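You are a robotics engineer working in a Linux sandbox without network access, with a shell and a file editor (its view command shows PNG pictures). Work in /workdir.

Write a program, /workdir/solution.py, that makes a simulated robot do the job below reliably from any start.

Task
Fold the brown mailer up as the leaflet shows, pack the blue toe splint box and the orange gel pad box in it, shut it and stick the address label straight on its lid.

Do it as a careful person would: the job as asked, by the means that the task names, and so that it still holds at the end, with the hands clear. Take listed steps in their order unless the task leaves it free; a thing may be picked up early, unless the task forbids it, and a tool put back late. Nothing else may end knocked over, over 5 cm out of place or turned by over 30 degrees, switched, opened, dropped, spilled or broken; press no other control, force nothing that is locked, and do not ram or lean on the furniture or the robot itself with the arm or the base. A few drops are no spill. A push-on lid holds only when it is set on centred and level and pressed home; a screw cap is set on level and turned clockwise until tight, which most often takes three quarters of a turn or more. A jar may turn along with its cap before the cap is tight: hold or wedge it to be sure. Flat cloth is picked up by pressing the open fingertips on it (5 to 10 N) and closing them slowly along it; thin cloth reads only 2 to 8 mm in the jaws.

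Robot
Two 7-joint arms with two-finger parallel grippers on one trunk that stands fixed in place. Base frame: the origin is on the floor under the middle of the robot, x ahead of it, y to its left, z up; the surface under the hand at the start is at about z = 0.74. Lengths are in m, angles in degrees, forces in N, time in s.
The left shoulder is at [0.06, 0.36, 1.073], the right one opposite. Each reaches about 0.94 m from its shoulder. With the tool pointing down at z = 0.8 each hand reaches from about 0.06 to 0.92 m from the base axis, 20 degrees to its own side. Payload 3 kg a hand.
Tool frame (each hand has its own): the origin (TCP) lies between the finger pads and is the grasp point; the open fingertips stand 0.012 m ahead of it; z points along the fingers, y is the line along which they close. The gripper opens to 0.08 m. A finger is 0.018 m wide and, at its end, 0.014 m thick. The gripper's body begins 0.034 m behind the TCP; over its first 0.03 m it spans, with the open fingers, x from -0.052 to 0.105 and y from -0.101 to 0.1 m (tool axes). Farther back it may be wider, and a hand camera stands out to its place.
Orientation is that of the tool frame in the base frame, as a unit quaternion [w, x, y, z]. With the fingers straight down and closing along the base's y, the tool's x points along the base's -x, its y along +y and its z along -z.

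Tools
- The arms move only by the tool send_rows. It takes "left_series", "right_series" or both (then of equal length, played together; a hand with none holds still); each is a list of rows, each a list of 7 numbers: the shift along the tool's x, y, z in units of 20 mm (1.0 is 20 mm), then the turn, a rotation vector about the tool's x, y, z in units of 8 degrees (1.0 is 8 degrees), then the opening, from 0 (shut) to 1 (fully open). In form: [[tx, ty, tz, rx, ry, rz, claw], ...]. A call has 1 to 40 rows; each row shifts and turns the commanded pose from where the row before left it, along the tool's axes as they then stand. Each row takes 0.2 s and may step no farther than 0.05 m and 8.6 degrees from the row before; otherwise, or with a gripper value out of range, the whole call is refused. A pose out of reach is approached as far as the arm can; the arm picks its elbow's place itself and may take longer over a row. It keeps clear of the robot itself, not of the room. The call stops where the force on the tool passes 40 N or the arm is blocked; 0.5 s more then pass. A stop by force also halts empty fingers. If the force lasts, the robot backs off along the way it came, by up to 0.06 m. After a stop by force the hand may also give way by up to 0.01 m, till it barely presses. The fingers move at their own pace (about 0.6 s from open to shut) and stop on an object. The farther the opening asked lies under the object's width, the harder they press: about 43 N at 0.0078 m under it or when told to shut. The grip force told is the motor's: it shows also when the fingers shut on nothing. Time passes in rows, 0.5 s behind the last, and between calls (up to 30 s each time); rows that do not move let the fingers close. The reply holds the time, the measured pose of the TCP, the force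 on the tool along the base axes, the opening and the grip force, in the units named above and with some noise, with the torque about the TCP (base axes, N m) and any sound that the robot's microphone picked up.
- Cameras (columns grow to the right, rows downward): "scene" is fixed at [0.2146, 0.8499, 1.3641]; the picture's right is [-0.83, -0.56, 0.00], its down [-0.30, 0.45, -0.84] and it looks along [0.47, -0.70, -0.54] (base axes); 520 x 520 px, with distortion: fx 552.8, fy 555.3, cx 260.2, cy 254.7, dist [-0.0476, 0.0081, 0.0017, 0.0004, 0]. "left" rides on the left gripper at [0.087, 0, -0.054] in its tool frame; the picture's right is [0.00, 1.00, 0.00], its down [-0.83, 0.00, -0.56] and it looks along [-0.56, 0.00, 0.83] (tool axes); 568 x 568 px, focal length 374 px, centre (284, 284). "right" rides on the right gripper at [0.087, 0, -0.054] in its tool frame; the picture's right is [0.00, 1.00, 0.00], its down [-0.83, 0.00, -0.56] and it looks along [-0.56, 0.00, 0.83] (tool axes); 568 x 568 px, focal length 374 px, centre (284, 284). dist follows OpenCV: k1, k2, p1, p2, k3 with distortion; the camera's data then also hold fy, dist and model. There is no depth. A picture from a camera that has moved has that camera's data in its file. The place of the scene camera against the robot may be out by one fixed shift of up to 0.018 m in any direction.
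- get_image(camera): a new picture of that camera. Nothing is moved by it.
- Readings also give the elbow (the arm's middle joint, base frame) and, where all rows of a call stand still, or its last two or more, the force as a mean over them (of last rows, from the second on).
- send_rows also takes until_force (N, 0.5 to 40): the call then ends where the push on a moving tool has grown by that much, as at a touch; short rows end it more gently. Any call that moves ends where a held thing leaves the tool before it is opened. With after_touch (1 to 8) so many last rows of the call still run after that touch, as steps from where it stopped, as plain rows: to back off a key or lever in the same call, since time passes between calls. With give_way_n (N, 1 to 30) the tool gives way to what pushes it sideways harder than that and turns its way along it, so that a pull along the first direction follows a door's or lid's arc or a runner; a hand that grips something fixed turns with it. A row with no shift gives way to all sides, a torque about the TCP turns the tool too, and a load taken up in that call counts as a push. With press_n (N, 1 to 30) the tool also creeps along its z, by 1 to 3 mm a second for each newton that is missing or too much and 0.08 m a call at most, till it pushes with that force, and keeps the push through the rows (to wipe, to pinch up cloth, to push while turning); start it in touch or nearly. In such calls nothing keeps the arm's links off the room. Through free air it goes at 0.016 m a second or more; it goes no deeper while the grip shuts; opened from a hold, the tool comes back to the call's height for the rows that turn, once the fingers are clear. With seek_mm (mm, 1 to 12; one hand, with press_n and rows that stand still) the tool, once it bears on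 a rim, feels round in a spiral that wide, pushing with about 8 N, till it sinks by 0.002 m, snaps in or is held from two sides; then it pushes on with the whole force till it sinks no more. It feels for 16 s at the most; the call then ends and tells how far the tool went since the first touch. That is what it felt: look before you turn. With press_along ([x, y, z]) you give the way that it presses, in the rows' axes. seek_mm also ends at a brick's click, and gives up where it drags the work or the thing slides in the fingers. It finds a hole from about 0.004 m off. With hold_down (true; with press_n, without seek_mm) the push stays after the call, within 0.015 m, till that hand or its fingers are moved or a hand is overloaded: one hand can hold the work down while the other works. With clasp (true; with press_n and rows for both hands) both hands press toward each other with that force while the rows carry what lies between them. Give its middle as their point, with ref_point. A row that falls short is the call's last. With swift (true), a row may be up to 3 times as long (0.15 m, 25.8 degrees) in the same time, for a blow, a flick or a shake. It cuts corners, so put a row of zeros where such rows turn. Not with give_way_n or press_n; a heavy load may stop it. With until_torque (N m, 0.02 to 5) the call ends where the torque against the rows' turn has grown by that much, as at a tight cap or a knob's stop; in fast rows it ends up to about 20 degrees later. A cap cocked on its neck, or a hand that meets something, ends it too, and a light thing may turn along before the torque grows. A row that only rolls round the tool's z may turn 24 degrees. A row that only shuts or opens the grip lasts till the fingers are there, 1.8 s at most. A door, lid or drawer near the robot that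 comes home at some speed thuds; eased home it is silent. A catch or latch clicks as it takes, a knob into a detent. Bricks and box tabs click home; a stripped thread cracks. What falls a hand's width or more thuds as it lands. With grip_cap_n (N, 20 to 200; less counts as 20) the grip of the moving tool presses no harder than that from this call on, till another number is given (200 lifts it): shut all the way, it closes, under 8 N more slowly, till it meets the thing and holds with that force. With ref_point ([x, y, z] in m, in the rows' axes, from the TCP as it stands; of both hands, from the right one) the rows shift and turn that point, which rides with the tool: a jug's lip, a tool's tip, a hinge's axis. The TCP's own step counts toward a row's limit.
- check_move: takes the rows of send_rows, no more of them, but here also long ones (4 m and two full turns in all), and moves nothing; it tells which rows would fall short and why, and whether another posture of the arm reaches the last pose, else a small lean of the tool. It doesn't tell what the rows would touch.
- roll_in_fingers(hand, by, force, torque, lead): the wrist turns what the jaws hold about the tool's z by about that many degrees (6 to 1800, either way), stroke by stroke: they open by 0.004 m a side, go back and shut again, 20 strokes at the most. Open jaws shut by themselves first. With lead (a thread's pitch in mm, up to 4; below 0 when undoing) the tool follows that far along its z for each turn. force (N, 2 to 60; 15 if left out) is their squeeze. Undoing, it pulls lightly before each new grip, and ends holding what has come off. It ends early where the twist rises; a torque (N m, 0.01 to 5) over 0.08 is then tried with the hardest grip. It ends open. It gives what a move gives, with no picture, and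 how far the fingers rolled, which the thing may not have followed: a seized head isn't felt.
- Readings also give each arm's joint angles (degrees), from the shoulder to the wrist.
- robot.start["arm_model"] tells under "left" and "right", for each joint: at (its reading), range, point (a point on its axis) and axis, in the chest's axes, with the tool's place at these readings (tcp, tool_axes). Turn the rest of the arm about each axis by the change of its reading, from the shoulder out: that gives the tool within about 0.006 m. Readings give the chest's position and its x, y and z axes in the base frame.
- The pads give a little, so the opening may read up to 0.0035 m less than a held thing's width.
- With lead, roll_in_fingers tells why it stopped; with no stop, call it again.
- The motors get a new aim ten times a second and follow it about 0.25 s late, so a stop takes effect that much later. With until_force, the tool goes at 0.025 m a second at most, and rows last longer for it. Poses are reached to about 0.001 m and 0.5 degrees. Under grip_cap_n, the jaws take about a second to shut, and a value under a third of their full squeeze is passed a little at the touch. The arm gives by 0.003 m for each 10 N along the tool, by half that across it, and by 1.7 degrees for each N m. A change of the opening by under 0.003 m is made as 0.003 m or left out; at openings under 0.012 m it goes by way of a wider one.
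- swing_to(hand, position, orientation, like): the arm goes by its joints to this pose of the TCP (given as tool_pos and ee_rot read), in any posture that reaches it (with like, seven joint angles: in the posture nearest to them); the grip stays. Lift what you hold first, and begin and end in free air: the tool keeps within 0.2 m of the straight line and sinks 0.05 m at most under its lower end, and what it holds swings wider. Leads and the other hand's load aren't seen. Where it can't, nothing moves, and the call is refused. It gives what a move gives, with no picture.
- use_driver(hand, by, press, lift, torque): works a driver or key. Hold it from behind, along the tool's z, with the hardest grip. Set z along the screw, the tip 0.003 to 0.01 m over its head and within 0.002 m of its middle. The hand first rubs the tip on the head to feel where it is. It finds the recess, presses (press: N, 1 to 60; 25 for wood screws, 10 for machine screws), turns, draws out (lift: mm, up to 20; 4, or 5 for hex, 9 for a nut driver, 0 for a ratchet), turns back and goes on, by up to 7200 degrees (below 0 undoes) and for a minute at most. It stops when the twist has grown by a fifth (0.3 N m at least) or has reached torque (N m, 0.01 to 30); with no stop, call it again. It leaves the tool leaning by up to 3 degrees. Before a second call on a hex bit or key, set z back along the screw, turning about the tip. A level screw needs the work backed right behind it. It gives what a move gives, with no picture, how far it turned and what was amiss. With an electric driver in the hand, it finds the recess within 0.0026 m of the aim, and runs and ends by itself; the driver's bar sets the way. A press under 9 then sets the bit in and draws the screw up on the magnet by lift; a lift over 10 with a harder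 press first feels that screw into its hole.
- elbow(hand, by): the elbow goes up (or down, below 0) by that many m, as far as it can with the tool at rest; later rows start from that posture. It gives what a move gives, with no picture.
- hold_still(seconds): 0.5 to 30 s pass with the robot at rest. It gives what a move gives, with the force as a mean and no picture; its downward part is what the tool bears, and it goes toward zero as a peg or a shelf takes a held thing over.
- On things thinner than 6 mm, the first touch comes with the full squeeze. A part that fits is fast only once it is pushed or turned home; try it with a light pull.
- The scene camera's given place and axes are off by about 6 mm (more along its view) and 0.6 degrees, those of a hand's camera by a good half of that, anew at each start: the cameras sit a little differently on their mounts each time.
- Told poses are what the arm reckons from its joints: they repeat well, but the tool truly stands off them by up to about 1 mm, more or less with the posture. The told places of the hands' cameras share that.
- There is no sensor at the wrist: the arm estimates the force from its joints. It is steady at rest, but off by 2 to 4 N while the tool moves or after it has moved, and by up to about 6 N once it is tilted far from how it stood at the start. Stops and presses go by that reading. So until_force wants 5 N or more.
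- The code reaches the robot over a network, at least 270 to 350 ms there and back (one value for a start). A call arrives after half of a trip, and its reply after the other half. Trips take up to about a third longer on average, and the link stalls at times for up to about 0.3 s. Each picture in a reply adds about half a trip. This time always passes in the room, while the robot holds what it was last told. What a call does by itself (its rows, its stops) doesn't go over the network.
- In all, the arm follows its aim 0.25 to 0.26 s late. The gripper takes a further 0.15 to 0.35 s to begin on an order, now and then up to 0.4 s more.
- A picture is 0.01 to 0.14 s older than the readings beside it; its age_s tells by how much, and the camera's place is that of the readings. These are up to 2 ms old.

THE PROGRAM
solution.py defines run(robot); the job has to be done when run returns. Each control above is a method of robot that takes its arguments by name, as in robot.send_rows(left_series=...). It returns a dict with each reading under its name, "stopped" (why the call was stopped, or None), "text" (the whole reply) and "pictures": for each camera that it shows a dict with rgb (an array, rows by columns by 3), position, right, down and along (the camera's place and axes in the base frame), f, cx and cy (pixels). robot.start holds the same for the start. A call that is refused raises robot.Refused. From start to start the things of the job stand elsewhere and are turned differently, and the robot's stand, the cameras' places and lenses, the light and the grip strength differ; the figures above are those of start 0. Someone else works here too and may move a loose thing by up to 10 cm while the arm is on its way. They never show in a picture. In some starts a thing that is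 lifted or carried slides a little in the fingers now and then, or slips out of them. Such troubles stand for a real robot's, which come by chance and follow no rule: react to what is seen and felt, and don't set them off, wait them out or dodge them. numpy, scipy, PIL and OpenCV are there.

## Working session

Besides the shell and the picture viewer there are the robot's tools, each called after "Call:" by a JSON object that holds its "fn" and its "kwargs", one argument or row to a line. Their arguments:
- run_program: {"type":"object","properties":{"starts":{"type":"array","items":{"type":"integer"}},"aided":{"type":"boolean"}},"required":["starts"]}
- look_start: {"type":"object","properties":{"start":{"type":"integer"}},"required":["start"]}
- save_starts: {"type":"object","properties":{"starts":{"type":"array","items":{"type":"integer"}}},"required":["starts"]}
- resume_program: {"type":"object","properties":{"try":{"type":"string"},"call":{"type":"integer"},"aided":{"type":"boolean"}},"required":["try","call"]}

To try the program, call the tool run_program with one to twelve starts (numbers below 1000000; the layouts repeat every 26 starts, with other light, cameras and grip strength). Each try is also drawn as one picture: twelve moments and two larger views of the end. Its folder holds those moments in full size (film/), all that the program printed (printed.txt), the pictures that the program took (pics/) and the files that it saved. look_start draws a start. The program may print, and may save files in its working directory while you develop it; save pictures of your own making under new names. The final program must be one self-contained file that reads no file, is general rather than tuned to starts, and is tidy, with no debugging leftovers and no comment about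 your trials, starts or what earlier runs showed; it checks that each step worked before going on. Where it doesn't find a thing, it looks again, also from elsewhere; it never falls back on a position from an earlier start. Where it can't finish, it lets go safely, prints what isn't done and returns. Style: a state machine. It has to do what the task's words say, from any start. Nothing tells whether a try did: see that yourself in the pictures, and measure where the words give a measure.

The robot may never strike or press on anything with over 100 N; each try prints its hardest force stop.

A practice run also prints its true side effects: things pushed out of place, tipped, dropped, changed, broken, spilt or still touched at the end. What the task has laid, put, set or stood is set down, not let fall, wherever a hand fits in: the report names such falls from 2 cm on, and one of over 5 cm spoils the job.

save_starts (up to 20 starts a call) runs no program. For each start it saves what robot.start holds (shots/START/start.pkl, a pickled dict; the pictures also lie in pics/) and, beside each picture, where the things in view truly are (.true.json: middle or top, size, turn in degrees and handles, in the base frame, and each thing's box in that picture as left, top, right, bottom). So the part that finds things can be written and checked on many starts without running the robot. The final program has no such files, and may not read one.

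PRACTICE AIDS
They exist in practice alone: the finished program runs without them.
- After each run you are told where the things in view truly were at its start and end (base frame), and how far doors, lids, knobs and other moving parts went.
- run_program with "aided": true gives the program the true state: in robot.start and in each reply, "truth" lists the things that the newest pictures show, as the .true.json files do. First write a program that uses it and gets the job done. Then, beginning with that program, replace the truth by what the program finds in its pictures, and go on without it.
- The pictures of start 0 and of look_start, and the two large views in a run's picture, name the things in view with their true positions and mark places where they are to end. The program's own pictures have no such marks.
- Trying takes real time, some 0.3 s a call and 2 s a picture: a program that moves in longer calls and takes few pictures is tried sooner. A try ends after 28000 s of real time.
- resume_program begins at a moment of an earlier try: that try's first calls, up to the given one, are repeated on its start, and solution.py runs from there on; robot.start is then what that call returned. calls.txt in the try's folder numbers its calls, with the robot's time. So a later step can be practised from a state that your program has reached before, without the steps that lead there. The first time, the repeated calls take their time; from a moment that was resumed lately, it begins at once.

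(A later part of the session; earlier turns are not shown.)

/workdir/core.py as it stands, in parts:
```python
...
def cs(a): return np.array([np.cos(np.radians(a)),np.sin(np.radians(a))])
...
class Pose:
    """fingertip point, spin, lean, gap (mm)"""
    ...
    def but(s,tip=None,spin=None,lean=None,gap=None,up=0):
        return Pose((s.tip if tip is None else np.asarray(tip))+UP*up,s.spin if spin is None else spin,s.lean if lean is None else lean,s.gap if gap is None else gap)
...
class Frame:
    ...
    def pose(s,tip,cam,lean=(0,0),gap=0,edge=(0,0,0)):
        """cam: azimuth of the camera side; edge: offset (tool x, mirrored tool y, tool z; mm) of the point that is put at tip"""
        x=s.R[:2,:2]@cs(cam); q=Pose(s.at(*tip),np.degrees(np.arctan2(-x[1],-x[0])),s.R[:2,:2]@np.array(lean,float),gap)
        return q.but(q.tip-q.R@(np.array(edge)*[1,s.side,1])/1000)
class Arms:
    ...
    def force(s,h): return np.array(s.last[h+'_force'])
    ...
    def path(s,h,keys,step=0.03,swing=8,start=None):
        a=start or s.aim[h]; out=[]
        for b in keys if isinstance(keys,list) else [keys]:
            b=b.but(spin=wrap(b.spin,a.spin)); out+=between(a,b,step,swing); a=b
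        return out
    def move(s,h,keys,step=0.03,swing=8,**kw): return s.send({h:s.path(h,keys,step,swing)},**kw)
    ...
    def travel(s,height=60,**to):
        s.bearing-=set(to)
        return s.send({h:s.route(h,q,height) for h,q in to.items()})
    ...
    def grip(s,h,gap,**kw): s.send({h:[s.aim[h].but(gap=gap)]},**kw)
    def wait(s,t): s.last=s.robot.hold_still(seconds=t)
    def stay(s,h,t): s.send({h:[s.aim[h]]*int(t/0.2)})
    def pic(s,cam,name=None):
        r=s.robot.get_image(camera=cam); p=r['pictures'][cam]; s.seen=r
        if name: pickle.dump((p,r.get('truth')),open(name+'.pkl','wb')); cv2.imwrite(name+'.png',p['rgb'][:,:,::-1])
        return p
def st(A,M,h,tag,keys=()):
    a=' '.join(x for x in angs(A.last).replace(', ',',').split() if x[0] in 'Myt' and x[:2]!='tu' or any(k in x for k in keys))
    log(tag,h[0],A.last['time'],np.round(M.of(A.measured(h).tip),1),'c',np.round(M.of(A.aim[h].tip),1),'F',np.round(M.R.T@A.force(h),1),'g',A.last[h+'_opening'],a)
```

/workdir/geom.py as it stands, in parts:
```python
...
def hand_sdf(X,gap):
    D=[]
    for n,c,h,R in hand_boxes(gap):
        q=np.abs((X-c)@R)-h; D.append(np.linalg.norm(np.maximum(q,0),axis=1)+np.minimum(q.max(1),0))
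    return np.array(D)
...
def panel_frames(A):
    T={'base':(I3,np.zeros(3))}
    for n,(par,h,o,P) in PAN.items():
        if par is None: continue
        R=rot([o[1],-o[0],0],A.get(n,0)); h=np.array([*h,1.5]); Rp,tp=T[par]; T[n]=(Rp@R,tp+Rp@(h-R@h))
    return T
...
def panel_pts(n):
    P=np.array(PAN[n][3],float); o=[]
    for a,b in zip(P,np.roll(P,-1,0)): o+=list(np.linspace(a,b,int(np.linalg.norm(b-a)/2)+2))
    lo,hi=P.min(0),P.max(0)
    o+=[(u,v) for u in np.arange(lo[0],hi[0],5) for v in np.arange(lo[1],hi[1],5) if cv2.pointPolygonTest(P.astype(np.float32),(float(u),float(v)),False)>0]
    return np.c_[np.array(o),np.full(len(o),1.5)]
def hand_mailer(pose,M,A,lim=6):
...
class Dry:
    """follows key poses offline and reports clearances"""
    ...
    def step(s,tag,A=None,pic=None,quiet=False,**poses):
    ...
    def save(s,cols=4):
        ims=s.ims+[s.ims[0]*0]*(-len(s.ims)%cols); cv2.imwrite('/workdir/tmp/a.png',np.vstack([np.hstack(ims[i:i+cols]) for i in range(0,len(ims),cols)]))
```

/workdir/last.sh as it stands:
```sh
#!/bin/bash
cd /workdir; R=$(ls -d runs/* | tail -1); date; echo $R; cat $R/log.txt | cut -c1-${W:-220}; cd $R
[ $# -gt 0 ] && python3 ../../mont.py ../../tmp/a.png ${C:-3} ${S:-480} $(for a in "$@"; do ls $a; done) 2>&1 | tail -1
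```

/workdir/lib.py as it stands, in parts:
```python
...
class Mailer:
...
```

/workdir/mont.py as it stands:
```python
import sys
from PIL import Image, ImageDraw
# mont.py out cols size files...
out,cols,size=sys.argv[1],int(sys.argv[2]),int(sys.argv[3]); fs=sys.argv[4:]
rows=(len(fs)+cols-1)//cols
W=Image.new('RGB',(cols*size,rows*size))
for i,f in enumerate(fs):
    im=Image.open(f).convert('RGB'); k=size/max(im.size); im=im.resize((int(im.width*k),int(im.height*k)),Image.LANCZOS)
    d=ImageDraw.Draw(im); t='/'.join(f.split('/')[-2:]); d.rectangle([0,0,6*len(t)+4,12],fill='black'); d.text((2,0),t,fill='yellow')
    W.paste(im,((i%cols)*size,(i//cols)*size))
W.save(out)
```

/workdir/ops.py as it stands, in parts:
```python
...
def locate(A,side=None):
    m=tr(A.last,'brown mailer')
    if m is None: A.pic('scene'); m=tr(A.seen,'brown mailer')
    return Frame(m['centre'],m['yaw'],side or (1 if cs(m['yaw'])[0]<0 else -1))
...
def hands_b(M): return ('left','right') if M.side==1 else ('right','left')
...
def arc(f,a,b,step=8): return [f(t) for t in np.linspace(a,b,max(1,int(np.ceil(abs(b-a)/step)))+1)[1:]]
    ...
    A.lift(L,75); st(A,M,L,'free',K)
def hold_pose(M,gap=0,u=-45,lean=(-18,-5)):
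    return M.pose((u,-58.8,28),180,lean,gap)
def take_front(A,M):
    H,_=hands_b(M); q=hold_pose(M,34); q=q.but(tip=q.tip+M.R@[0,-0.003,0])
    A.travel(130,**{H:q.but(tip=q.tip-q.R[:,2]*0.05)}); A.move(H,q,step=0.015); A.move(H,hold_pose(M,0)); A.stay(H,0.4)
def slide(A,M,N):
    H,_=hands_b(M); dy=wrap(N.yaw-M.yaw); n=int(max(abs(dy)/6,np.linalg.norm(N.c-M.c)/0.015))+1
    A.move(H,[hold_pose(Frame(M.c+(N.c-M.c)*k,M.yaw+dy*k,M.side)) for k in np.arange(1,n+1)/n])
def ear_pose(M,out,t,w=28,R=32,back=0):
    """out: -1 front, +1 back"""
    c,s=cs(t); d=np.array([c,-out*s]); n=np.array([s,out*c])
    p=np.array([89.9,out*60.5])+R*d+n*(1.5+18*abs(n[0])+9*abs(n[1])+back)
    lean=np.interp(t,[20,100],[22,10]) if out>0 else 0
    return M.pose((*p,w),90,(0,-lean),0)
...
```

```bash
cd /workdir && cat > d3.py <<'E'
from geom import *; import lib
from ops import *
M=Frame([0.47,0.11],-90,1); LM=lib.Mailer(M.c,M.yaw)
def dist(q,A,n):
    R,t=panel_frames(A)[n]; X=LM.c+(panel_pts(n)@R.T+t)@LM.R.T/1000
    D=hand_sdf((X-q.p)@q.R*1000,0).min(0); i=D.argmin(); return D[i]-1.45,panel_pts(n)[i]
for out,n in ((1,'RbE'),(-1,'RfE')):
    for t,R,w in ((-17,54,34),(0,52,33),(25,47,31),(50,42,29),(75,37,27),(100,33,26),(125,31,26),(145,30,26),(160,30,26),(170,30,26)):
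        if out<0 and t<0: continue
        A={'bW':82,'fW':85,'lid':-59,n:t}
        c,s=cs(t); d=np.array([c,-out*s]); nn=np.array([s,out*c])
        for k in np.arange(45,0,-0.5):
            p=np.array([89.9,out*60.5])+R*d+nn*k; q=M.pose((*p,w),90,(0,-10*(out>0)),0); dd,pt=dist(q,A,n)
            if dd<0: break
        print(n,t,np.round(p),w,'contact r,h',round(pt[0]-89.9),round(abs(pt[1])-56.5),hand_mailer(q.t(),LM,A))
E
python3 d3.py
```

```text
RbE -17 [138.  89.] 34 contact r,h 51 43 ['body/lid+3', 'pad/RbE-0', 'fing/RbE+0', 'fing/Rlidwing-6', 'body/Rlidwing+3']
RbE 0 [142.  81.] 33 contact r,h 26 58 ['body/lid+5', 'pad/RbE+4', 'fing/RbE-0', 'fing/Rlidwing-0', 'body/Rlidwing+5']
RbE 25 [145.  67.] 31 contact r,h 31 55 ['fing/RbE-0']
RbE 50 [142.  50.] 29 contact r,h 39 50 ['fing/RbE-0']
RbE 75 [129.  33.] 27 contact r,h 48 45 ['fing/RbE-0']
RbE 100 [111.  23.] 26 contact r,h 36 52 ['fing/RbE-0']
RbE 125 [89. 24.] 26 contact r,h 41 49 ['pad/RbE+2', 'fing/RbE-0']
RbE 145 [75. 30.] 26 contact r,h 35 22 ['pad/RbE-0', 'fing/RbE+0']
RbE 160 [66. 37.] 26 contact r,h 40 28 ['pad/RbE-0', 'fing/RbE+2']
RbE 170 [62. 44.] 26 contact r,h 40 28 ['pad/bW+6', 'pad/RbE-0', 'fing/RbE+2']
RfE 0 [142. -72.] 33 contact r,h 33 54 ['pad/RfE+1', 'fing/RfE-0']
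RfE 25 [142. -61.] 31 contact r,h 28 57 ['fing/RfE-0']
RfE 50 [138. -46.] 29 contact r,h 34 53 ['fing/RfE-0']
RfE 75 [127. -32.] 27 contact r,h 39 50 ['fing/RfE-0']
RfE 100 [112. -23.] 26 contact r,h 28 57 ['fing/RfE-0']
RfE 125 [ 95. -19.] 26 contact r,h 38 51 ['fing/RfE-0']
RfE 145 [ 77. -26.] 26 contact r,h 40 43 ['pad/RfE+2', 'fing/RfE-0']
RfE 160 [ 68. -34.] 26 contact r,h 45 43 ['pad/RfE+1', 'fing/RfE-0']
RfE 170 [ 63. -41.] 26 contact r,h 48 45 ['pad/RfE+0', 'fing/RfE-0']
```

```bash
cd /workdir && python3 - <<'E'
s=open('ops.py').read()
i=s.index("def ear_pose")
s=s[:i]+'''EAR_SWEEP=[(145,90,34),(144,65,31),(140,48,29),(128,32,27),(111,23,26),(91,22,26),(76,29,26),(66,38,26),(64,44,26)]
def ears(A,M):
    H,W=hands_b(M); K=['E=','bW','fW','lid=']
    for out in (1,-1):
        P=[M.pose((u,out*v,w),90,(0,-10*(out>0)),0) for u,v,w in EAR_SWEEP]
        A.travel(120,**{W:P[0].but(tip=P[0].tip+M.R@[0.03,0,0])}); A.move(W,P[0],step=0.015); st(A,M,W,'start',K)
        for k in (2,4,6,8):
            A.move(W,P[k-1:k+1],step=0.008); st(A,M,W,k,K)
        A.wait(3); st(A,M,H,'   ',K)
        A.move(W,[P[6],P[5],P[4].but(up=0.005),P[4].but(up=0.05)],step=0.012); st(A,M,W,'off',K)
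'''
s=s.replace("u=-45,lean=(-18,-5)","u=-60,lean=(-22,-5)")
open('ops.py','w').write(s)
E
cat > solution.py <<'E'
import sys; sys.path.insert(0,'/workdir')
from ops import *
def run(robot):
    A=Arms(robot); M=locate(A,1); F,L=hands_b(M)
    A.travel(150,**{L:Pose([0.42,-0.2,0.9],90)})
    take_front(A,M); st(A,M,F,'took',['fW','bW'])
    N=Frame((0.475,0.11),-90,1); slide(A,M,N); st(A,N,F,'turned',['fW','bW'])
    ears(A,locate(A,1))
E
```

```text
(no output)
```

Call:
{"fn": "resume_program", "kwargs": {
  "try": "028_start8",
  "call": 46,
  "aided": true
}}

```text
start 8: the program ran to its end; ended at 208 s after 22 calls; force stops 0; side effects: parcel front is still touched; picture: runs/029_start8/film.png
truly, at the start (base frame, m): brown mailer middle [0.62, 0.112, 0.741], turned -167.0 degrees; blue toe splint box middle [0.563, 0.429, 0.749], turned 107.0 degrees; brown mailer inside top [0.621, 0.108, 0.743], turned -167.0 degrees; orange gel pad box middle [0.801, 0.289, 0.748], turned 56.0 degrees; address label middle [0.601, -0.273, 0.815], turned -103.0 degrees; label feeder middle [0.643, -0.282, 0.777], turned -103.0 degrees; brown mailer right lid wing middle [0.556, -0.08, 0.741], turned to 0.0 degrees (shut 90.0, open 0.0); brown mailer tuck flap middle [0.676, -0.136, 0.741], turned to -0.0 degrees (shut 90.0, open 0.0); brown mailer right front ear middle [0.489, 0.17, 0.741], turned to -0.0 degrees (shut 90.0, open 0.0); brown mailer front wall middle [0.601, 0.197, 0.741], turned to 0.0 degrees (shut 90.0, open 0.0); brown mailer lid middle [0.658, -0.056, 0.741], turned to -0.0 degrees (shut 90.0, open 0.0); brown mailer right back ear middle [0.527, 0.003, 0.741], turned to 0.0 degrees (shut 90.0, open 0.0); brown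 mailer back wall middle [0.639, 0.027, 0.741], turned to -0.0 degrees (shut 90.0, open 0.0); brown mailer left lid wing middle [0.76, -0.034, 0.741], turned to 0.0 degrees (shut 90.0, open 0.0); brown mailer left front ear middle [0.713, 0.221, 0.741], turned to -0.0 degrees (shut 90.0, open 0.0); brown mailer right outer wall middle [0.499, 0.085, 0.741], turned to -0.0 degrees (shut 90.0, open 0.0)
truly, at the end (base frame, m): brown mailer middle [0.476, 0.111, 0.742], turned -89.0 degrees; blue toe splint box middle [0.563, 0.429, 0.749], turned 107.0 degrees; brown mailer inside top [0.48, 0.111, 0.743], turned -89.0 degrees; orange gel pad box middle [0.801, 0.289, 0.748], turned 56.0 degrees; address label middle [0.601, -0.273, 0.815], turned -103.0 degrees; brown mailer left front ear middle [0.415, 0.225, 0.771], turned to 0.0 degrees (shut 90.0, open 0.0); brown mailer right front ear middle [0.443, 0.024, 0.773], turned to 97.7 degrees (shut 90.0, open 0.0); brown mailer front wall middle [0.417, 0.11, 0.772], turned to 85.0 degrees (shut 90.0, open 0.0); brown mailer right back ear middle [0.52, 0.024, 0.777], turned to 93.1 degrees (shut 90.0, open 0.0); brown mailer right outer wall middle [0.479, -0.013, 0.742], turned to 0.3 degrees (shut 90.0, open 0.0); brown mailer left outer wall middle [0.473, 0.235, 0.742], turned to 0.1 degrees (shut 90.0, open 0.0); brown mailer right wall top middle [0.479, -0.047, 0.742], turned to -0.0 degrees (shut 90.0, open 0.0); brown mailer left wall top middle [0.473, 0.269, 0.742], turned to 0.0 degrees (shut 90.0, open 0.0); brown mailer right inner wall middle [0.48, -0.08, 0.742], turned to -0.0 degrees (shut 90.0, open 0.0); brown mailer left back ear middle [0.546, 0.227, 0.767], turned to -16.4 degrees (shut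 90.0, open 0.0); brown mailer back wall middle [0.542, 0.113, 0.771], turned to 71.4 degrees (shut 90.0, open 0.0)
truly, parts that move: brown mailer right lid wing turns from 90 (shut) to 0 (open) degrees: 0 at the start, 0 to 0 on the way, -0 at the end; brown mailer tuck flap turns from 90 (shut) to 0 (open) degrees: -0 at the start, -0 to 153.4 on the way, 47.6 at the end; brown mailer right front ear turns from 90 (shut) to 0 (open) degrees: -0 at the start, -0 to 169.1 on the way, 97.7 at the end; brown mailer front wall turns from 90 (shut) to 0 (open) degrees: 0 at the start, 0 to 133.6 on the way, 85 at the end; brown mailer lid turns from 90 (shut) to 0 (open) degrees: -0 at the start, -105.1 to 7.5 on the way, -59.5 at the end; brown mailer right back ear turns from 90 (shut) to 0 (open) degrees: 0 at the start, -33.6 to 162.2 on the way, 93.1 at the end; brown mailer back wall turns from 90 (shut) to 0 (open) degrees: -0 at the start, -0 to 148.8 on the way, 71.4 at the end; brown mailer left lid wing turns from 90 (shut) to 0 (open) degrees: 0 at the start, 0 to 0.1 on the way, 0 at the end
```

```bash
cd /workdir && W=200 ./last.sh
```

```text
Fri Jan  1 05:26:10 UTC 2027
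runs/029_start8
took l 165.3 [-59.3 -59.3  27.2] c [-60.  -58.8  28. ] F [-1.5 -2.1  3.4] g 0.0029 M[0.495,0.111,0.742] y-176 t0 bW=78 fW=85.6
turned l 169.4 [-59.9 -59.   27.9] c [-60.  -58.8  28. ] F [-1.4 -0.2  0.4] g 0.0029 M[0.476,0.111,0.742] y-89 t0 bW=75.9 fW=84.8
start r 174.7 [147.5  92.2  35.1] c [145.  90.  34.] F [4.8 1.8 1.4] g 0.0 M[0.477,0.114,0.742] y-88 t0 bW=75.9 fW=85.1 LbE=-17 LfE=0 RbE=-16.6 RfE=0
2 r 177.0 [141.9  49.3  31.6] c [140.  48.  29.] F [6.9 0.6 5.4] g 0.0 M[0.479,0.117,0.742] y-86 t0 bW=87.6 fW=85 LbE=-17 LfE=0 RbE=25.8 RfE=0
4 r 179.0 [111.6  23.2  26.8] c [111.  23.  26.] F [2.  0.4 1. ] g 0.0 M[0.479,0.114,0.742] y-87 t0 bW=89.6 fW=84.3 LbE=-17 LfE=0 RbE=81.8 RfE=0
6 r 181.1 [76.3 29.1 26. ] c [76. 29. 26.] F [1.6 0.4 0.5] g 0.0 M[0.477,0.112,0.742] y-88 t0 bW=83.4 fW=84.6 LbE=-17 LfE=0 lid=-59.5 RbE=138.6 RfE=0
8 r 182.6 [64.  43.9 26. ] c [64. 44. 26.] F [ 2.  -0.5  0.7] g 0.0 M[0.477,0.112,0.742] y-88 t0 bW=71.8 fW=84.7 LbE=-17 LfE=0 lid=-59.5 RbE=162.2 RfE=0
    l 186.4 [-60.3 -58.9  27.4] c [-60.  -58.8  28. ] F [-3.   0.3  1.4] g 0.0029 M[0.477,0.112,0.742] y-88 t0 bW=71.8 fW=84.7 LbE=-17 LfE=0 lid=-59.5 RbE=162 RfE=0
off r 189.2 [111.5  23.5  76.9] c [111.  23.  76.] F [ 1.   0.8 -0.6] g 0.0 M[0.476,0.111,0.742] y-89 t0 bW=71.6 fW=84.9 LbE=-16.6 LfE=0 RbE=93.2 RfE=0
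start r 193.5 [145.2 -90.1  34.5] c [145. -90.  34.] F [ 1.  -0.2  0.1] g 0.0 M[0.476,0.111,0.742] y-89 t0 bW=71.5 fW=85 LbE=-16.5 LfE=0 RbE=93.1 RfE=0
2 r 195.7 [140.7 -47.3  30.5] c [140. -48.  29.] F [ 1.  -1.9  1.9] g 0.0 M[0.477,0.112,0.742] y-88 t0 bW=71.5 fW=85.1 LbE=-16.5 LfE=0 RbE=93.1 RfE=32.4
4 r 197.8 [111.5 -22.2  26.8] c [111. -23.  26.] F [ 1.  -0.2 -0.4] g 0.0 M[0.477,0.112,0.742] y-88 t0 bW=71.5 fW=85 LbE=-16.5 LfE=0 RbE=93.1 RfE=94.1
6 r 199.8 [ 75.7 -28.7  26.1] c [ 76. -29.  26.] F [1.4 0.8 0.9] g 0.0 M[0.476,0.111,0.742] y-89 t0 bW=71.4 fW=85.1 LbE=-16.5 LfE=0 RbE=93.1 RfE=146.5
8 r 201.2 [ 65.1 -42.3  25.9] c [ 64. -44.  26.] F [3.1 2.4 0.4] g 0.0 M[0.475,0.111,0.742] y-89 t0 bW=71.4 fW=85.1 LbE=-16.4 LfE=0 RbE=93.1 RfE=168.7
    l 205.1 [-60.3 -59.6  27.5] c [-60.  -58.8  28. ] F [-3.4 -1.3  1.4] g 0.0029 M[0.475,0.111,0.742] y-89 t0 bW=71.4 fW=85.1 LbE=-16.4 LfE=0 RbE=93.1 RfE=169.1
off r 207.9 [111.  -22.7  76.3] c [111. -23.  76.] F [-0.4  1.4 -0.7] g 0.0 M[0.476,0.111,0.742] y-89 t0 bW=71.4 fW=84.9 LbE=-16.4 LfE=0 RbE=93.1 RfE=97.7
```

```bash
cd /workdir && cat >> ops.py <<'E'
def roll_paths(M):
    def back(u,w,v): return M.pose((u,v,w),-90,(35,0),50,edge=(0,39.5,0))
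    def pad(u,w,lean=35,gap=50): return M.pose((u,-8,w),-90,(lean,0),gap,edge=(0,gap/2,0))
    def outer(u,w,lean,gap): return M.pose((u,-8,w),-90,(lean,0),gap,edge=(0,-gap/2,0))
    def lifted(t):
        c,s=cs(t); r=np.interp(t,[50,90],[117,108])
        return back(93.2+r*c+1.5*s,1.5+r*s-1.5*c,np.interp(t,[25,75],[-46,-8]))
    enter=[back(232,20,-46),back(232,-12,-46),lifted(-6)]
    up=arc(lifted,-6,90,6)
    over=[back(93.2+46*cs(t)[0]+1.5,62.6+46*cs(t)[1],-8) for t in (102,114,126)]+[pad(60,90),pad(55,80)]
    down=[pad(54.5,w) for w in (70,60,50,40)]
    shut=[outer(95.3,w,l,g) for w,l,g in ((15,29,42),(18,22,34),(21,15,26),(24,8,18),(26,0,13))]
    return enter,up,over,down,shut,outer(94.7,26,0,10).but(gap=0)
def roll(A,M):
    H,W=hands_b(M); S='R' if M.side==1 else 'L'; K=[S+'outW',S+'Wtop',S+'inW',S+'fE',S+'bE','bW','fW']
    enter,up,over,down,shut,home=roll_paths(M)
    A.travel(130,**{W:enter[0]}); A.move(W,enter[1:],step=0.012); st(A,M,W,'in',K)
    A.move(W,up[:7]); st(A,M,W,'40',K); A.move(W,up[7:]); st(A,M,W,'90',K)
    A.move(W,over[:3],step=0.006); st(A,M,W,'126',K); A.move(W,over[3:],step=0.006); st(A,M,W,'over',K)
    for q in down+shut: A.move(W,q,step=0.004); st(A,M,W,'d',K)
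    A.move(W,home); A.stay(W,1); st(A,M,W,'home',K); A.pic(W,'home')
    A.grip(W,30); st(A,M,W,'open',K)
E
cat > d2.py <<'E'
from geom import Dry; import lib
from ops import *
import sys
M=Frame([0.465,0.11],-90,1); D=Dry(lib.Mailer(M.c,M.yaw),0.45); H,W=hands_b(M)
D.A={'bW':85,'fW':85,'lid':-59,'tuck':47,'LbE':-17,'RbE':90,'RfE':90}
D.step('hold',**{H:hold_pose(M,3).t()})
enter,up,over,down,shut,home=roll_paths(M)
def go(tag,q,a,b=0,c=0,pic=None): D.step(tag,{'RoutW':a,'RWtop':b,'RinW':c},**{W:q.t()},pic=pic)
for q in enter: go('e',q,0,pic=(-90,15) if q is enter[-1] else None)
for i in (2,6,10,15): go(i,up[i],6*i,pic=(-90,15) if i in (6,15) else None)
for q,t in zip(over,(12,24,36,55,68)): go(t,q,90,t,pic=(-90,15) if t==68 else None)
for q,t in zip(down,(-8,7,24,38)): go(t,q,90,90+min(t,0),max(t,0),pic=(-90,15) if t in(7,38) else None)
for q,t in zip(shut,(48,58,68,78,86)): go(t,q,90,90,t,pic=(-90,15) if t in(58,86) else None)
D.save()
E
python3 d2.py | sed 's/L:[^|]*|//'
```

```text
hold L:pad/fW-0 fing/fW+2 body/fW+2 fing/LfE+5 body/LfE+2 J50,18,-17,150,100,21,-154
e  R: J-5,28,28,144,93,20,-73
e  R:block/table+0 J-4,35,26,140,98,19,-80
e  R:pad+/RinW-3 fing+/RinW-1 block/table+0 J-1,36,27,138,100,18,-80
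2  R:pad+/RinW-7 J-2,28,29,142,95,19,-71
6  R:pad+/RinW-4 fing+/RinW+5 J0,20,30,145,88,21,-58
10  R:pad+/RinW+0 fing+/RinW+3 J4,18,29,142,81,21,-46
15  R:pad+/RinW+0 J11,21,29,136,78,18,-38
12  R:pad+/RinW+0 J12,22,28,135,78,18,-37
24  R:pad+/RinW+1 J14,23,28,134,78,17,-37
36  R:pad+/RinW+1 J15,24,27,132,79,16,-37
55  R:pad+/RinW+2 J18,26,27,130,79,15,-35
68  R:pad-/RfE+5 pad-/RoutW+1 pad+/RinW+0 J19,28,26,129,80,15,-37
-8  R:pad-/RfE+4 pad-/RoutW+1 pad+/RinW+1 J19,29,26,128,82,14,-39
7  R:pad-/RfE+4 pad-/RoutW+1 pad+/RinW+1 J20,31,25,127,84,14,-42
24  R:pad-/RfE+4 pad-/RoutW+1 pad+/RinW+0 J20,33,25,126,86,14,-44
38  R:pad-/RfE+4 pad-/RoutW+1 body/RoutW+4 body/RWtop+4 pad+/RinW+1 J21,34,24,125,87,14,-46
48  R:pad-/RfE+4 pad-/RoutW+1 body/RoutW+4 body/RWtop+4 pad+/RinW+1 J27,33,20,126,75,11,-32
58  R:pad-/RfE+4 pad-/RoutW+1 body/RoutW+4 body/RWtop+4 pad+/RinW+1 J36,31,11,127,60,12,-13
68  R:pad-/RfE+4 pad-/RoutW+1 body/RoutW+5 body/RWtop+5 pad+/RinW+1 fing+/RinW+5 J47,31,-0,128,46,15,3
78  R:pad-/RfE+4 pad-/RoutW+1 fing-/RoutW+5 fing+/RWtop+4 pad+/RinW-0 fing+/RinW+3 J57,31,-11,127,34,19,16
86 HH block/body 24 |  R:pad-/RfE+4 fing-/RfE+6 pad-/RoutW+1 fing-/RoutW+3 fing+/RWtop+5 fing-/RWtop+3 pad+/RinW+0 fing+/RinW+4 J65,33,-19,125,24,26,27
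```

```bash
cd /workdir && python3 - <<'E'
s=open('ops.py').read()
s=s.replace("def back(u,w,v): return M.pose((u,v,w),-90,(35,0),50,edge=(0,39.5,0))","def back(u,w,v):\n        gap,lean=np.interp(w,[10,70],[20,50]),np.interp(w,[10,70],[28,35])\n        return M.pose((u,v,w),-90,(lean,0),gap,edge=(0,gap/2+14.5,0))")
s=s.replace("lifted(-6)]","back(213,-12,-46)]").replace("up=arc(lifted,-6,90,6)","up=arc(lifted,-6,90,6)")
open('ops.py','w').write(s)
E
python3 d2.py | sed 's/L:[^|]*|//' | sed -n 2,7p
cat > solution.py <<'E'
import sys; sys.path.insert(0,'/workdir')
from ops import *
def run(robot):
    A=Arms(robot); M=locate(A,1); F,L=hands_b(M)
    A.move(F,A.aim[F].but(tip=A.aim[F].tip+[-0.011,0,0]))
    roll(A,locate(A,1))
E
```

```text
e  R: J-4,27,32,144,89,13,-64
e  R:body/table+5 J-2,33,31,140,95,10,-71
e  R:pad+/RinW-3 fing+/RinW+1 body/table+5 J0,34,31,138,96,9,-71
2  R:pad+/RinW-8 J-1,27,32,143,90,12,-62
6  R:pad+/RinW-4 fing+/RinW+5 J-3,21,33,145,87,20,-58
10  R:pad+/RinW+0 fing+/RinW+3 J2,18,32,142,80,20,-46
```

Call:
{"fn": "resume_program", "kwargs": {
  "try": "029_start8",
  "call": 68,
  "aided": true
}}

```text
start 8: the program ran to its end; ended at 247 s after 20 calls; force stops 0; side effects: parcel front is still touched; parcel right inner is still touched; picture: runs/030_start8/film.png
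truly, at the start (base frame, m): brown mailer middle [0.62, 0.112, 0.741], turned -167.0 degrees; blue toe splint box middle [0.563, 0.429, 0.749], turned 107.0 degrees; brown mailer inside top [0.621, 0.108, 0.743], turned -167.0 degrees; orange gel pad box middle [0.801, 0.289, 0.748], turned 56.0 degrees; address label middle [0.601, -0.273, 0.815], turned -103.0 degrees; label feeder middle [0.643, -0.282, 0.777], turned -103.0 degrees; brown mailer right lid wing middle [0.556, -0.08, 0.741], turned to 0.0 degrees (shut 90.0, open 0.0); brown mailer tuck flap middle [0.676, -0.136, 0.741], turned to -0.0 degrees (shut 90.0, open 0.0); brown mailer right front ear middle [0.489, 0.17, 0.741], turned to -0.0 degrees (shut 90.0, open 0.0); brown mailer front wall middle [0.601, 0.197, 0.741], turned to 0.0 degrees (shut 90.0, open 0.0); brown mailer lid middle [0.658, -0.056, 0.741], turned to -0.0 degrees (shut 90.0, open 0.0); brown mailer right back ear middle [0.527, 0.003, 0.741], turned to 0.0 degrees (shut 90.0, open 0.0); brown mailer back wall middle [0.639, 0.027, 0.741], turned to -0.0 degrees (shut 90.0, open 0.0); brown mailer left lid wing middle [0.76, -0.034, 0.741], turned to 0.0 degrees (shut 90.0, open 0.0); brown mailer left front ear middle [0.713, 0.221, 0.741], turned to -0.0 degrees (shut 90.0, open 0.0); brown mailer right outer wall middle [0.499, 0.085, 0.741], turned to -0.0 degrees (shut 90.0, open 0.0)
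truly, at the end (base frame, m): brown mailer middle [0.465, 0.11, 0.742], turned -89.0 degrees; blue toe splint box middle [0.563, 0.429, 0.749], turned 107.0 degrees; brown mailer inside top [0.469, 0.11, 0.743], turned -89.0 degrees; orange gel pad box middle [0.801, 0.289, 0.748], turned 56.0 degrees; address label middle [0.601, -0.273, 0.815], turned -103.0 degrees; brown mailer right inner wall middle [0.466, 0.035, 0.782], turned to 109.7 degrees (shut 90.0, open 0.0); brown mailer right outer wall middle [0.466, 0.016, 0.772], turned to 89.2 degrees (shut 90.0, open 0.0); brown mailer right wall top middle [0.466, 0.018, 0.805], turned to 40.3 degrees (shut 90.0, open 0.0); brown mailer right front ear middle [0.432, 0.02, 0.773], turned to 90.5 degrees (shut 90.0, open 0.0); brown mailer right back ear middle [0.505, 0.02, 0.776], turned to 89.3 degrees (shut 90.0, open 0.0); brown mailer front wall middle [0.406, 0.109, 0.772], turned to 85.0 degrees (shut 90.0, open 0.0); brown mailer left outer wall middle [0.463, 0.234, 0.742], turned to 0.3 degrees (shut 90.0, open 0.0); brown mailer back wall middle [0.529, 0.111, 0.771], turned to 76.2 degrees (shut 90.0, open 0.0); brown mailer left wall top middle [0.462, 0.268, 0.742], turned to 0.0 degrees (shut 90.0, open 0.0); brown mailer right lid wing middle [0.591, 0.007, 0.816], turned to -0.0 degrees (shut 90.0, open 0.0); brown mailer left back ear middle [0.533, 0.225, 0.768], turned to -15.9 degrees (shut 90.0, open 0.0)
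truly, parts that move: brown mailer right lid wing turns from 90 (shut) to 0 (open) degrees: 0 at the start, 0 to 0 on the way, -0 at the end; brown mailer tuck flap turns from 90 (shut) to 0 (open) degrees: -0 at the start, -0 to 47.7 on the way, 47.6 at the end; brown mailer right front ear turns from 90 (shut) to 0 (open) degrees: -0 at the start, -0 to 169.1 on the way, 90.5 at the end; brown mailer front wall turns from 90 (shut) to 0 (open) degrees: 0 at the start, 0 to 85.7 on the way, 85 at the end; brown mailer lid turns from 90 (shut) to 0 (open) degrees: -0 at the start, -59.8 to -0 on the way, -59.5 at the end; brown mailer right back ear turns from 90 (shut) to 0 (open) degrees: 0 at the start, -17.1 to 162.2 on the way, 89.3 at the end; brown mailer back wall turns from 90 (shut) to 0 (open) degrees: -0 at the start, -0 to 89.6 on the way, 76.2 at the end; brown mailer left lid wing turns from 90 (shut) to 0 (open) degrees: 0 at the start, 0 to 0 on the way, 0 at the end
```

```bash
cd /workdir && tail -2 runs/029_start8/calls.txt; W=200 ./last.sh
```

```text
67 205.1 s hold_still
68 207.9 s send_rows
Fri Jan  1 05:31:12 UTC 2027
runs/030_start8
in r 218.1 [235.8 -45.5 -22.9] c [234.6 -46.  -23.5] F [ 5.5 -0.6  0.4] g 0.0184 M[0.465,0.113,0.742] y-89 t0 bW=71.8 fW=85 RfE=97.6 RinW=-0 RoutW=0.1 RWtop=-0
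40 r 220.4 [221.1 -37.5  47.5] c [220.9 -37.6  46.6] F [ 1.4 -1.6 -0.7] g 0.0497 M[0.467,0.112,0.742] y-88 t0 bW=71.8 fW=84.5 RfE=97.6 RinW=9.1 RoutW=27.6 RWtop=10
90 r 223.1 [126.8  -8.8  87.3] c [127.1  -8.   86.8] F [ 1.7 -0.2  0.2] g 0.0497 M[0.466,0.112,0.742] y-88 t0 bW=71.8 fW=84.8 RbE=93.1 RfE=97.6 RinW=6 RoutW=84.7 RWtop=6.7
126 r 225.1 [99.6 -7.7 78.4] c [100.   -8.   77.2] F [ 1.8 -0.2  4.2] g 0.0497 M[0.466,0.112,0.742] y-88 t0 bW=71.8 fW=84.7 RbE=94.2 RfE=106.1 RinW=13.3 RoutW=91.5 RWtop=20.3
over r 227.1 [75.2 -8.1 66.7] c [75.5 -8.  65.7] F [1.1 0.4 3.8] g 0.0497 M[0.466,0.112,0.742] y-88 t0 bW=71.8 fW=84.8 RbE=100.3 RfE=113.5 RinW=12.9 RoutW=91.8 RWtop=52.1
d r 228.6 [74.  -8.1 57.3] c [75.  -8.  55.7] F [ 0.2 -0.1  4.9] g 0.05 M[0.466,0.112,0.742] y-88 t0 bW=72 fW=84.8 RbE=100.8 RfE=97.7 RinW=15.6 RoutW=90.2 RWtop=65.4
d r 230.0 [74.5 -8.3 47.3] c [75.  -8.  45.7] F [0.1 0.1 5.1] g 0.05 M[0.466,0.112,0.742] y-88 t0 bW=71.9 fW=84.8 RbE=98.6 RfE=97.7 RinW=40.7 RoutW=90 RWtop=58.5
d r 231.5 [74.7 -7.5 37.5] c [75.  -8.  35.7] F [ 1.2 -1.1  4.2] g 0.05 M[0.466,0.112,0.742] y-89 t0 bW=72 fW=84.8 RbE=97.8 RfE=100.1 RinW=66.9 RoutW=91.1 RWtop=49
d r 232.9 [74.5 -7.2 28.4] c [75.  -8.  25.7] F [ 0.2 -0.2  6.3] g 0.05 M[0.466,0.112,0.742] y-88 t0 bW=72 fW=84.8 RbE=95.9 RfE=100.2 RinW=83 RoutW=91.1 RWtop=44.4
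d r 234.5 [76.2 -7.5 28. ] c [76.9 -8.  25.2] F [-0.3 -1.   5.4] g 0.0425 M[0.466,0.111,0.742] y-89 t0 bW=72.1 fW=84.8 RbE=93 RfE=97.7 RinW=94.7 RoutW=90.3 RWtop=39.6
d r 236.0 [78.1 -7.7 28.3] c [79.5 -8.  24.4] F [ 1.5 -3.3 10.7] g 0.0364 M[0.466,0.112,0.742] y-89 t0 bW=72.4 fW=84.9 RbE=89.1 RfE=94.4 RinW=104.2 RoutW=88.9 RWtop=36.3
d r 237.6 [80.3 -8.4 29.4] c [82.7 -8.  24.4] F [-3.2 -1.9  9.3] g 0.031 M[0.465,0.111,0.742] y-89 t0 bW=72.7 fW=84.9 RbE=89.3 RfE=93.5 RinW=111.2 RoutW=89.4 RWtop=33.8
d r 239.1 [82.8 -8.5 28.8] c [86.4 -8.  25.3] F [-5.9 -0.6  6.4] g 0.0274 M[0.465,0.109,0.742] y-89 t0 bW=73.2 fW=84.9 RbE=89.4 RfE=92.6 RinW=114.3 RoutW=89.7 RWtop=35.9
d r 240.7 [84.8 -8.7 29.2] c [88.8 -8.  26. ] F [-7.  -0.1  5. ] g 0.0248 M[0.465,0.109,0.742] y-89 t0 bW=73.8 fW=85 RbE=89.4 RfE=91.9 RinW=115.4 RoutW=89.8 RWtop=38.7
home r 243.6 [86.2 -8.7 29. ] c [89.7 -8.  26. ] F [-6.5  0.6  0.5] g 0.0223 M[0.465,0.109,0.742] y-89 t0 bW=74.9 fW=85 RbE=89.4 RfE=91.2 RinW=116.1 RoutW=89.8 RWtop=41.8
open r 246.4 [83.8 -8.5 31.3] c [89.7 -8.  26. ] F [-4.6 -0.7  3.5] g 0.0306 M[0.465,0.11,0.742] y-89 t0 bW=76.2 fW=85 RbE=89.3 RfE=90.5 RinW=109.8 RoutW=89.2 RWtop=40.1
```

```bash
cd /workdir && ls runs/030_start8 runs/030_start8/film && python3 - <<'E'
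import cv2,numpy as np
a=cv2.imread('runs/030_start8/home.png'); f=cv2.imread('runs/030_start8/film.png')
cv2.imwrite('tmp/a.png',np.hstack([cv2.resize(a,(700,700)),cv2.resize(f[600:1000,120:520],(700,700))]))
E
```

```text
runs/030_start8:
calls.txt
film
film.png
home.pkl
home.png
log.txt
pics
printed.txt
solution.py

runs/030_start8/film:
00_148s.png
01_156s.png
02_165s.png
03_175s.png
04_186s.png
05_198s.png
06_198s.png
07_209s.png
08_220s.png
09_233s.png
10_246s.png
11_247s.png
```

View /workdir/tmp/a.png

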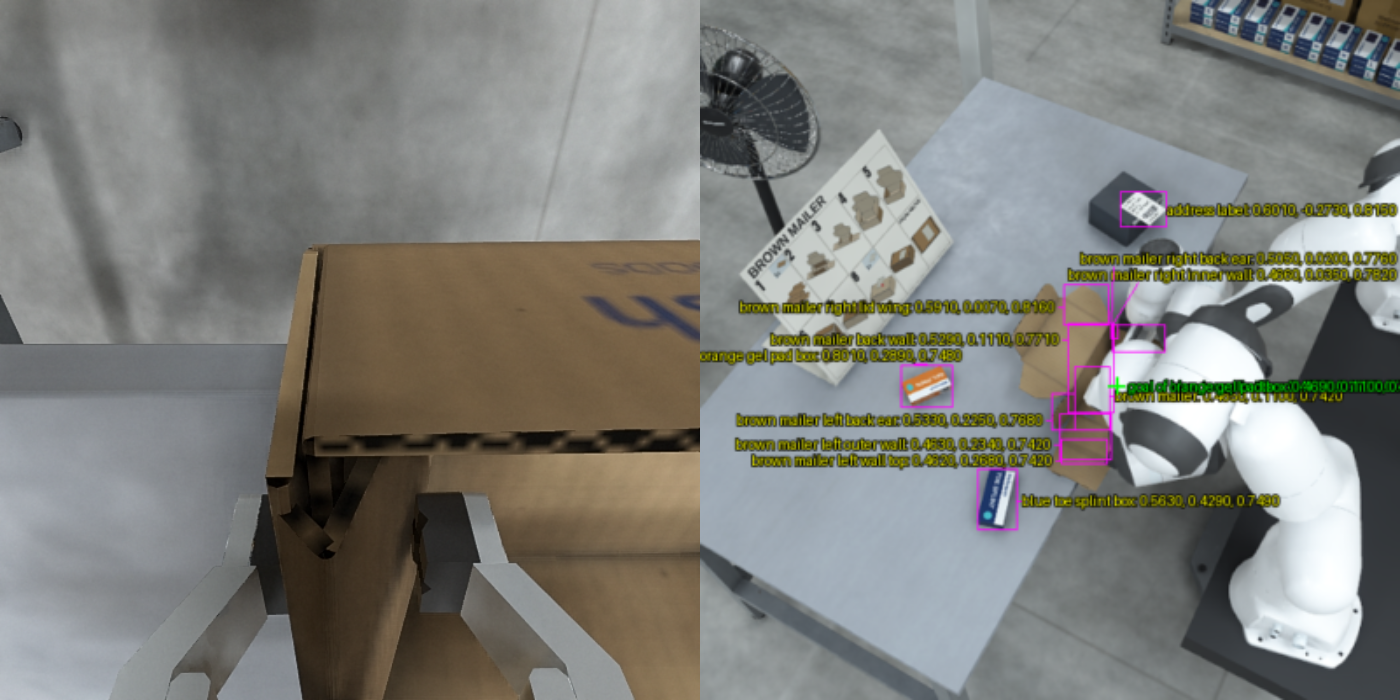

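```bash
cd /workdir && tail -4 runs/030_start8/calls.txt && cat > solution.py <<'E'
import sys; sys.path.insert(0,'/workdir')
from ops import *
def run(robot):
    A=Arms(robot); M=locate(A,1); H,W=hands_b(M)
    K=['RoutW','RWtop','RinW','RfE','RbE','bW','fW']
    A.grip(W,0)
    for i in range(8):
        A.wait(5); st(A,M,W,'wait',K); log([l for l in A.last['text'].split('\n') if 'sound' in l or 'click' in l],[k for k in A.last if not k.startswith(('left','right','chest'))] if i==0 else '')
    A.grip(W,30); A.wait(1); st(A,M,W,'open',K); A.pic(W,'home')
E
```

```text
85 241.7 s send_rows
86 243.6 s send_rows
87 243.9 s get_image
88 246.4 s send_rows
```

Call:
{"fn": "resume_program", "kwargs": {
  "try": "030_start8",
  "call": 88,
  "aided": true
}}

```text
start 8: the program ran to its end; ended at 298 s after 12 calls; force stops 0; side effects: parcel front is still touched; parcel right inner is still touched; picture: runs/031_start8/film.png
truly, at the start (base frame, m): brown mailer middle [0.62, 0.112, 0.741], turned -167.0 degrees; blue toe splint box middle [0.563, 0.429, 0.749], turned 107.0 degrees; brown mailer inside top [0.621, 0.108, 0.743], turned -167.0 degrees; orange gel pad box middle [0.801, 0.289, 0.748], turned 56.0 degrees; address label middle [0.601, -0.273, 0.815], turned -103.0 degrees; label feeder middle [0.643, -0.282, 0.777], turned -103.0 degrees; brown mailer right lid wing middle [0.556, -0.08, 0.741], turned to 0.0 degrees (shut 90.0, open 0.0); brown mailer tuck flap middle [0.676, -0.136, 0.741], turned to -0.0 degrees (shut 90.0, open 0.0); brown mailer right front ear middle [0.489, 0.17, 0.741], turned to -0.0 degrees (shut 90.0, open 0.0); brown mailer front wall middle [0.601, 0.197, 0.741], turned to 0.0 degrees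 (shut 90.0, open 0.0); brown mailer lid middle [0.658, -0.056, 0.741], turned to -0.0 degrees (shut 90.0, open 0.0); brown mailer right back ear middle [0.527, 0.003, 0.741], turned to 0.0 degrees (shut 90.0, open 0.0); brown mailer back wall middle [0.639, 0.027, 0.741], turned to -0.0 degrees (shut 90.0, open 0.0); brown mailer left lid wing middle [0.76, -0.034, 0.741], turned to 0.0 degrees (shut 90.0, open 0.0); brown mailer left front ear middle [0.713, 0.221, 0.741], turned to -0.0 degrees (shut 90.0, open 0.0); brown mailer right outer wall middle [0.499, 0.085, 0.741], turned to -0.0 degrees (shut 90.0, open 0.0)
truly, at the end (base frame, m): brown mailer middle [0.465, 0.111, 0.742], turned -89.0 degrees; blue toe splint box middle [0.563, 0.429, 0.749], turned 107.0 degrees; brown mailer inside top [0.469, 0.111, 0.743], turned -89.0 degrees; orange gel pad box middle [0.801, 0.289, 0.748], turned 56.0 degrees; address label middle [0.601, -0.273, 0.815], turned -103.0 degrees; brown mailer right inner wall middle [0.467, 0.034, 0.78], turned to 108.0 degrees (shut 90.0, open 0.0); brown mailer right outer wall middle [0.467, 0.017, 0.772], turned to 88.9 degrees (shut 90.0, open 0.0); brown mailer right wall top middle [0.467, 0.019, 0.805], turned to 48.2 degrees (shut 90.0, open 0.0); brown mailer right front ear middle [0.433, 0.02, 0.773], turned to 89.9 degrees (shut 90.0, open 0.0); brown mailer right back ear middle [0.503, 0.022, 0.774], turned to 89.3 degrees (shut 90.0, open 0.0); brown mailer left front ear middle [0.404, 0.225, 0.771], turned to 0.0 degrees (shut 90.0, open 0.0); brown mailer front wall middle [0.406, 0.11, 0.772], turned to 85.0 degrees (shut 90.0, open 0.0); brown mailer left outer wall middle [0.463, 0.235, 0.742], turned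 to 0.3 degrees (shut 90.0, open 0.0); brown mailer back wall middle [0.526, 0.112, 0.772], turned to 81.5 degrees (shut 90.0, open 0.0); brown mailer left wall top middle [0.462, 0.269, 0.742], turned to 0.0 degrees (shut 90.0, open 0.0); brown mailer right lid wing middle [0.584, 0.009, 0.822], turned to -0.0 degrees (shut 90.0, open 0.0)
truly, parts that move: brown mailer right lid wing turns from 90 (shut) to 0 (open) degrees: 0 at the start, 0 to 0 on the way, -0 at the end; brown mailer tuck flap turns from 90 (shut) to 0 (open) degrees: -0 at the start, -0 to -0 on the way, -0 at the end; brown mailer right front ear turns from 90 (shut) to 0 (open) degrees: -0 at the start, -0 to 113.5 on the way, 89.9 at the end; brown mailer front wall turns from 90 (shut) to 0 (open) degrees: 0 at the start, 0 to 85.3 on the way, 85 at the end; brown mailer lid turns from 90 (shut) to 0 (open) degrees: -0 at the start, -0 to -0 on the way, -0 at the end; brown mailer right back ear turns from 90 (shut) to 0 (open) degrees: 0 at the start, 0 to 100.8 on the way, 89.3 at the end; brown mailer back wall turns from 90 (shut) to 0 (open) degrees: -0 at the start, -0 to 81.6 on the way, 81.5 at the end; brown mailer left lid wing turns from 90 (shut) to 0 (open) degrees: 0 at the start, 0 to 0 on the way, 0 at the end
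```

```bash
cd /workdir && W=200 ./last.sh
```

```text
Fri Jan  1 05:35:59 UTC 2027
runs/031_start8
wait r 253.5 [86.5 -6.6 30.7] c [81.8 -7.4 31.4] F [5.2 0.2 3.6] g 0.009 M[0.465,0.113,0.742] y-89 t0 bW=79.5 fW=85.2 RbE=90.1 RfE=90 RinW=123.5 RoutW=90.5 RWtop=54.4
[] ['stopped', 'text', 'time', 'truth', 'pictures']
wait r 259.3 [86.6 -6.6 30.5] c [81.8 -7.4 31.4] F [4.9 0.2 3.4] g 0.0086 M[0.465,0.113,0.742] y-89 t0 bW=80.9 fW=85.2 RbE=90 RfE=89.9 RinW=121.9 RoutW=90.5 RWtop=57.5
[] 
wait r 265.1 [86.5 -6.5 30.5] c [81.8 -7.4 31.4] F [4.8 0.4 3.2] g 0.0086 M[0.465,0.113,0.742] y-89 t0 bW=81.2 fW=85.3 RbE=89.9 RfE=89.9 RinW=121.1 RoutW=90.4 RWtop=58.3
[] 
wait r 271.0 [86.5 -6.5 30.5] c [81.8 -7.4 31.4] F [4.9 0.4 3.2] g 0.0086 M[0.465,0.113,0.742] y-89 t0 bW=81.3 fW=85.3 RbE=89.9 RfE=89.9 RinW=120.8 RoutW=90.4 RWtop=58.7
[] 
wait r 276.9 [86.5 -6.5 30.5] c [81.8 -7.4 31.4] F [4.8 0.4 3.1] g 0.0086 M[0.465,0.113,0.742] y-89 t0 bW=81.4 fW=85.3 RbE=89.9 RfE=89.9 RinW=120.6 RoutW=90.4 RWtop=58.9
[] 
wait r 282.7 [86.5 -6.5 30.5] c [81.8 -7.4 31.4] F [4.9 0.5 3. ] g 0.0086 M[0.465,0.113,0.742] y-89 t0 bW=81.5 fW=85.3 RbE=89.9 RfE=89.9 RinW=120.5 RoutW=90.4 RWtop=59
[] 
wait r 288.5 [86.5 -6.5 30.5] c [81.8 -7.4 31.4] F [4.9 0.5 3. ] g 0.0086 M[0.465,0.113,0.742] y-89 t0 bW=81.5 fW=85.3 RbE=89.9 RfE=89.9 RinW=120.4 RoutW=90.4 RWtop=59.1
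[] 
wait r 294.3 [86.5 -6.5 30.5] c [81.8 -7.4 31.4] F [4.9 0.4 3. ] g 0.0086 M[0.465,0.113,0.742] y-89 t0 bW=81.6 fW=85.3 RbE=89.9 RfE=89.9 RinW=120.4 RoutW=90.4 RWtop=59.1
[] 
open r 297.6 [84.  -7.7 29.7] c [81.8 -7.4 31.4] F [-0.2 -0.3  0.9] g 0.0299 M[0.465,0.111,0.742] y-89 t0 bW=81.5 fW=85 RbE=89.3 RfE=89.9 RinW=108 RoutW=88.9 RWtop=48.3
```

```bash
cd /workdir && tail -2 runs/031_start8/calls.txt && cat > solution.py <<'E'
import sys; sys.path.insert(0,'/workdir')
from ops import *
def run(robot):
    A=Arms(robot); M=locate(A,1); H,W=hands_b(M)
    K=['RoutW','RWtop','RinW','RfE','RbE','bW','fW']
    P=lambda w,g:M.pose((89.8,0,w),-90,(0,0),g)
    A.move(W,P(28,26)); A.move(W,P(26,16)); A.move(W,P(26,12));A.stay(W,0.6); st(A,M,W,'shut',K)
    for w in (22,19,17,15,13,11,9):
        A.move(W,P(w,12)); st(A,M,W,'down',K)
        if A.force(W)[2]>24: break
    A.wait(3); st(A,M,W,'wait',K)
    A.grip(W,0); A.stay(W,1); st(A,M,W,'pinch',K)
    A.grip(W,30); A.move(W,P(30,30)); st(A,M,W,'open',K); A.pic(W,'home')
E
```

```text
99 297.6 s hold_still
100 298.2 s get_image
```

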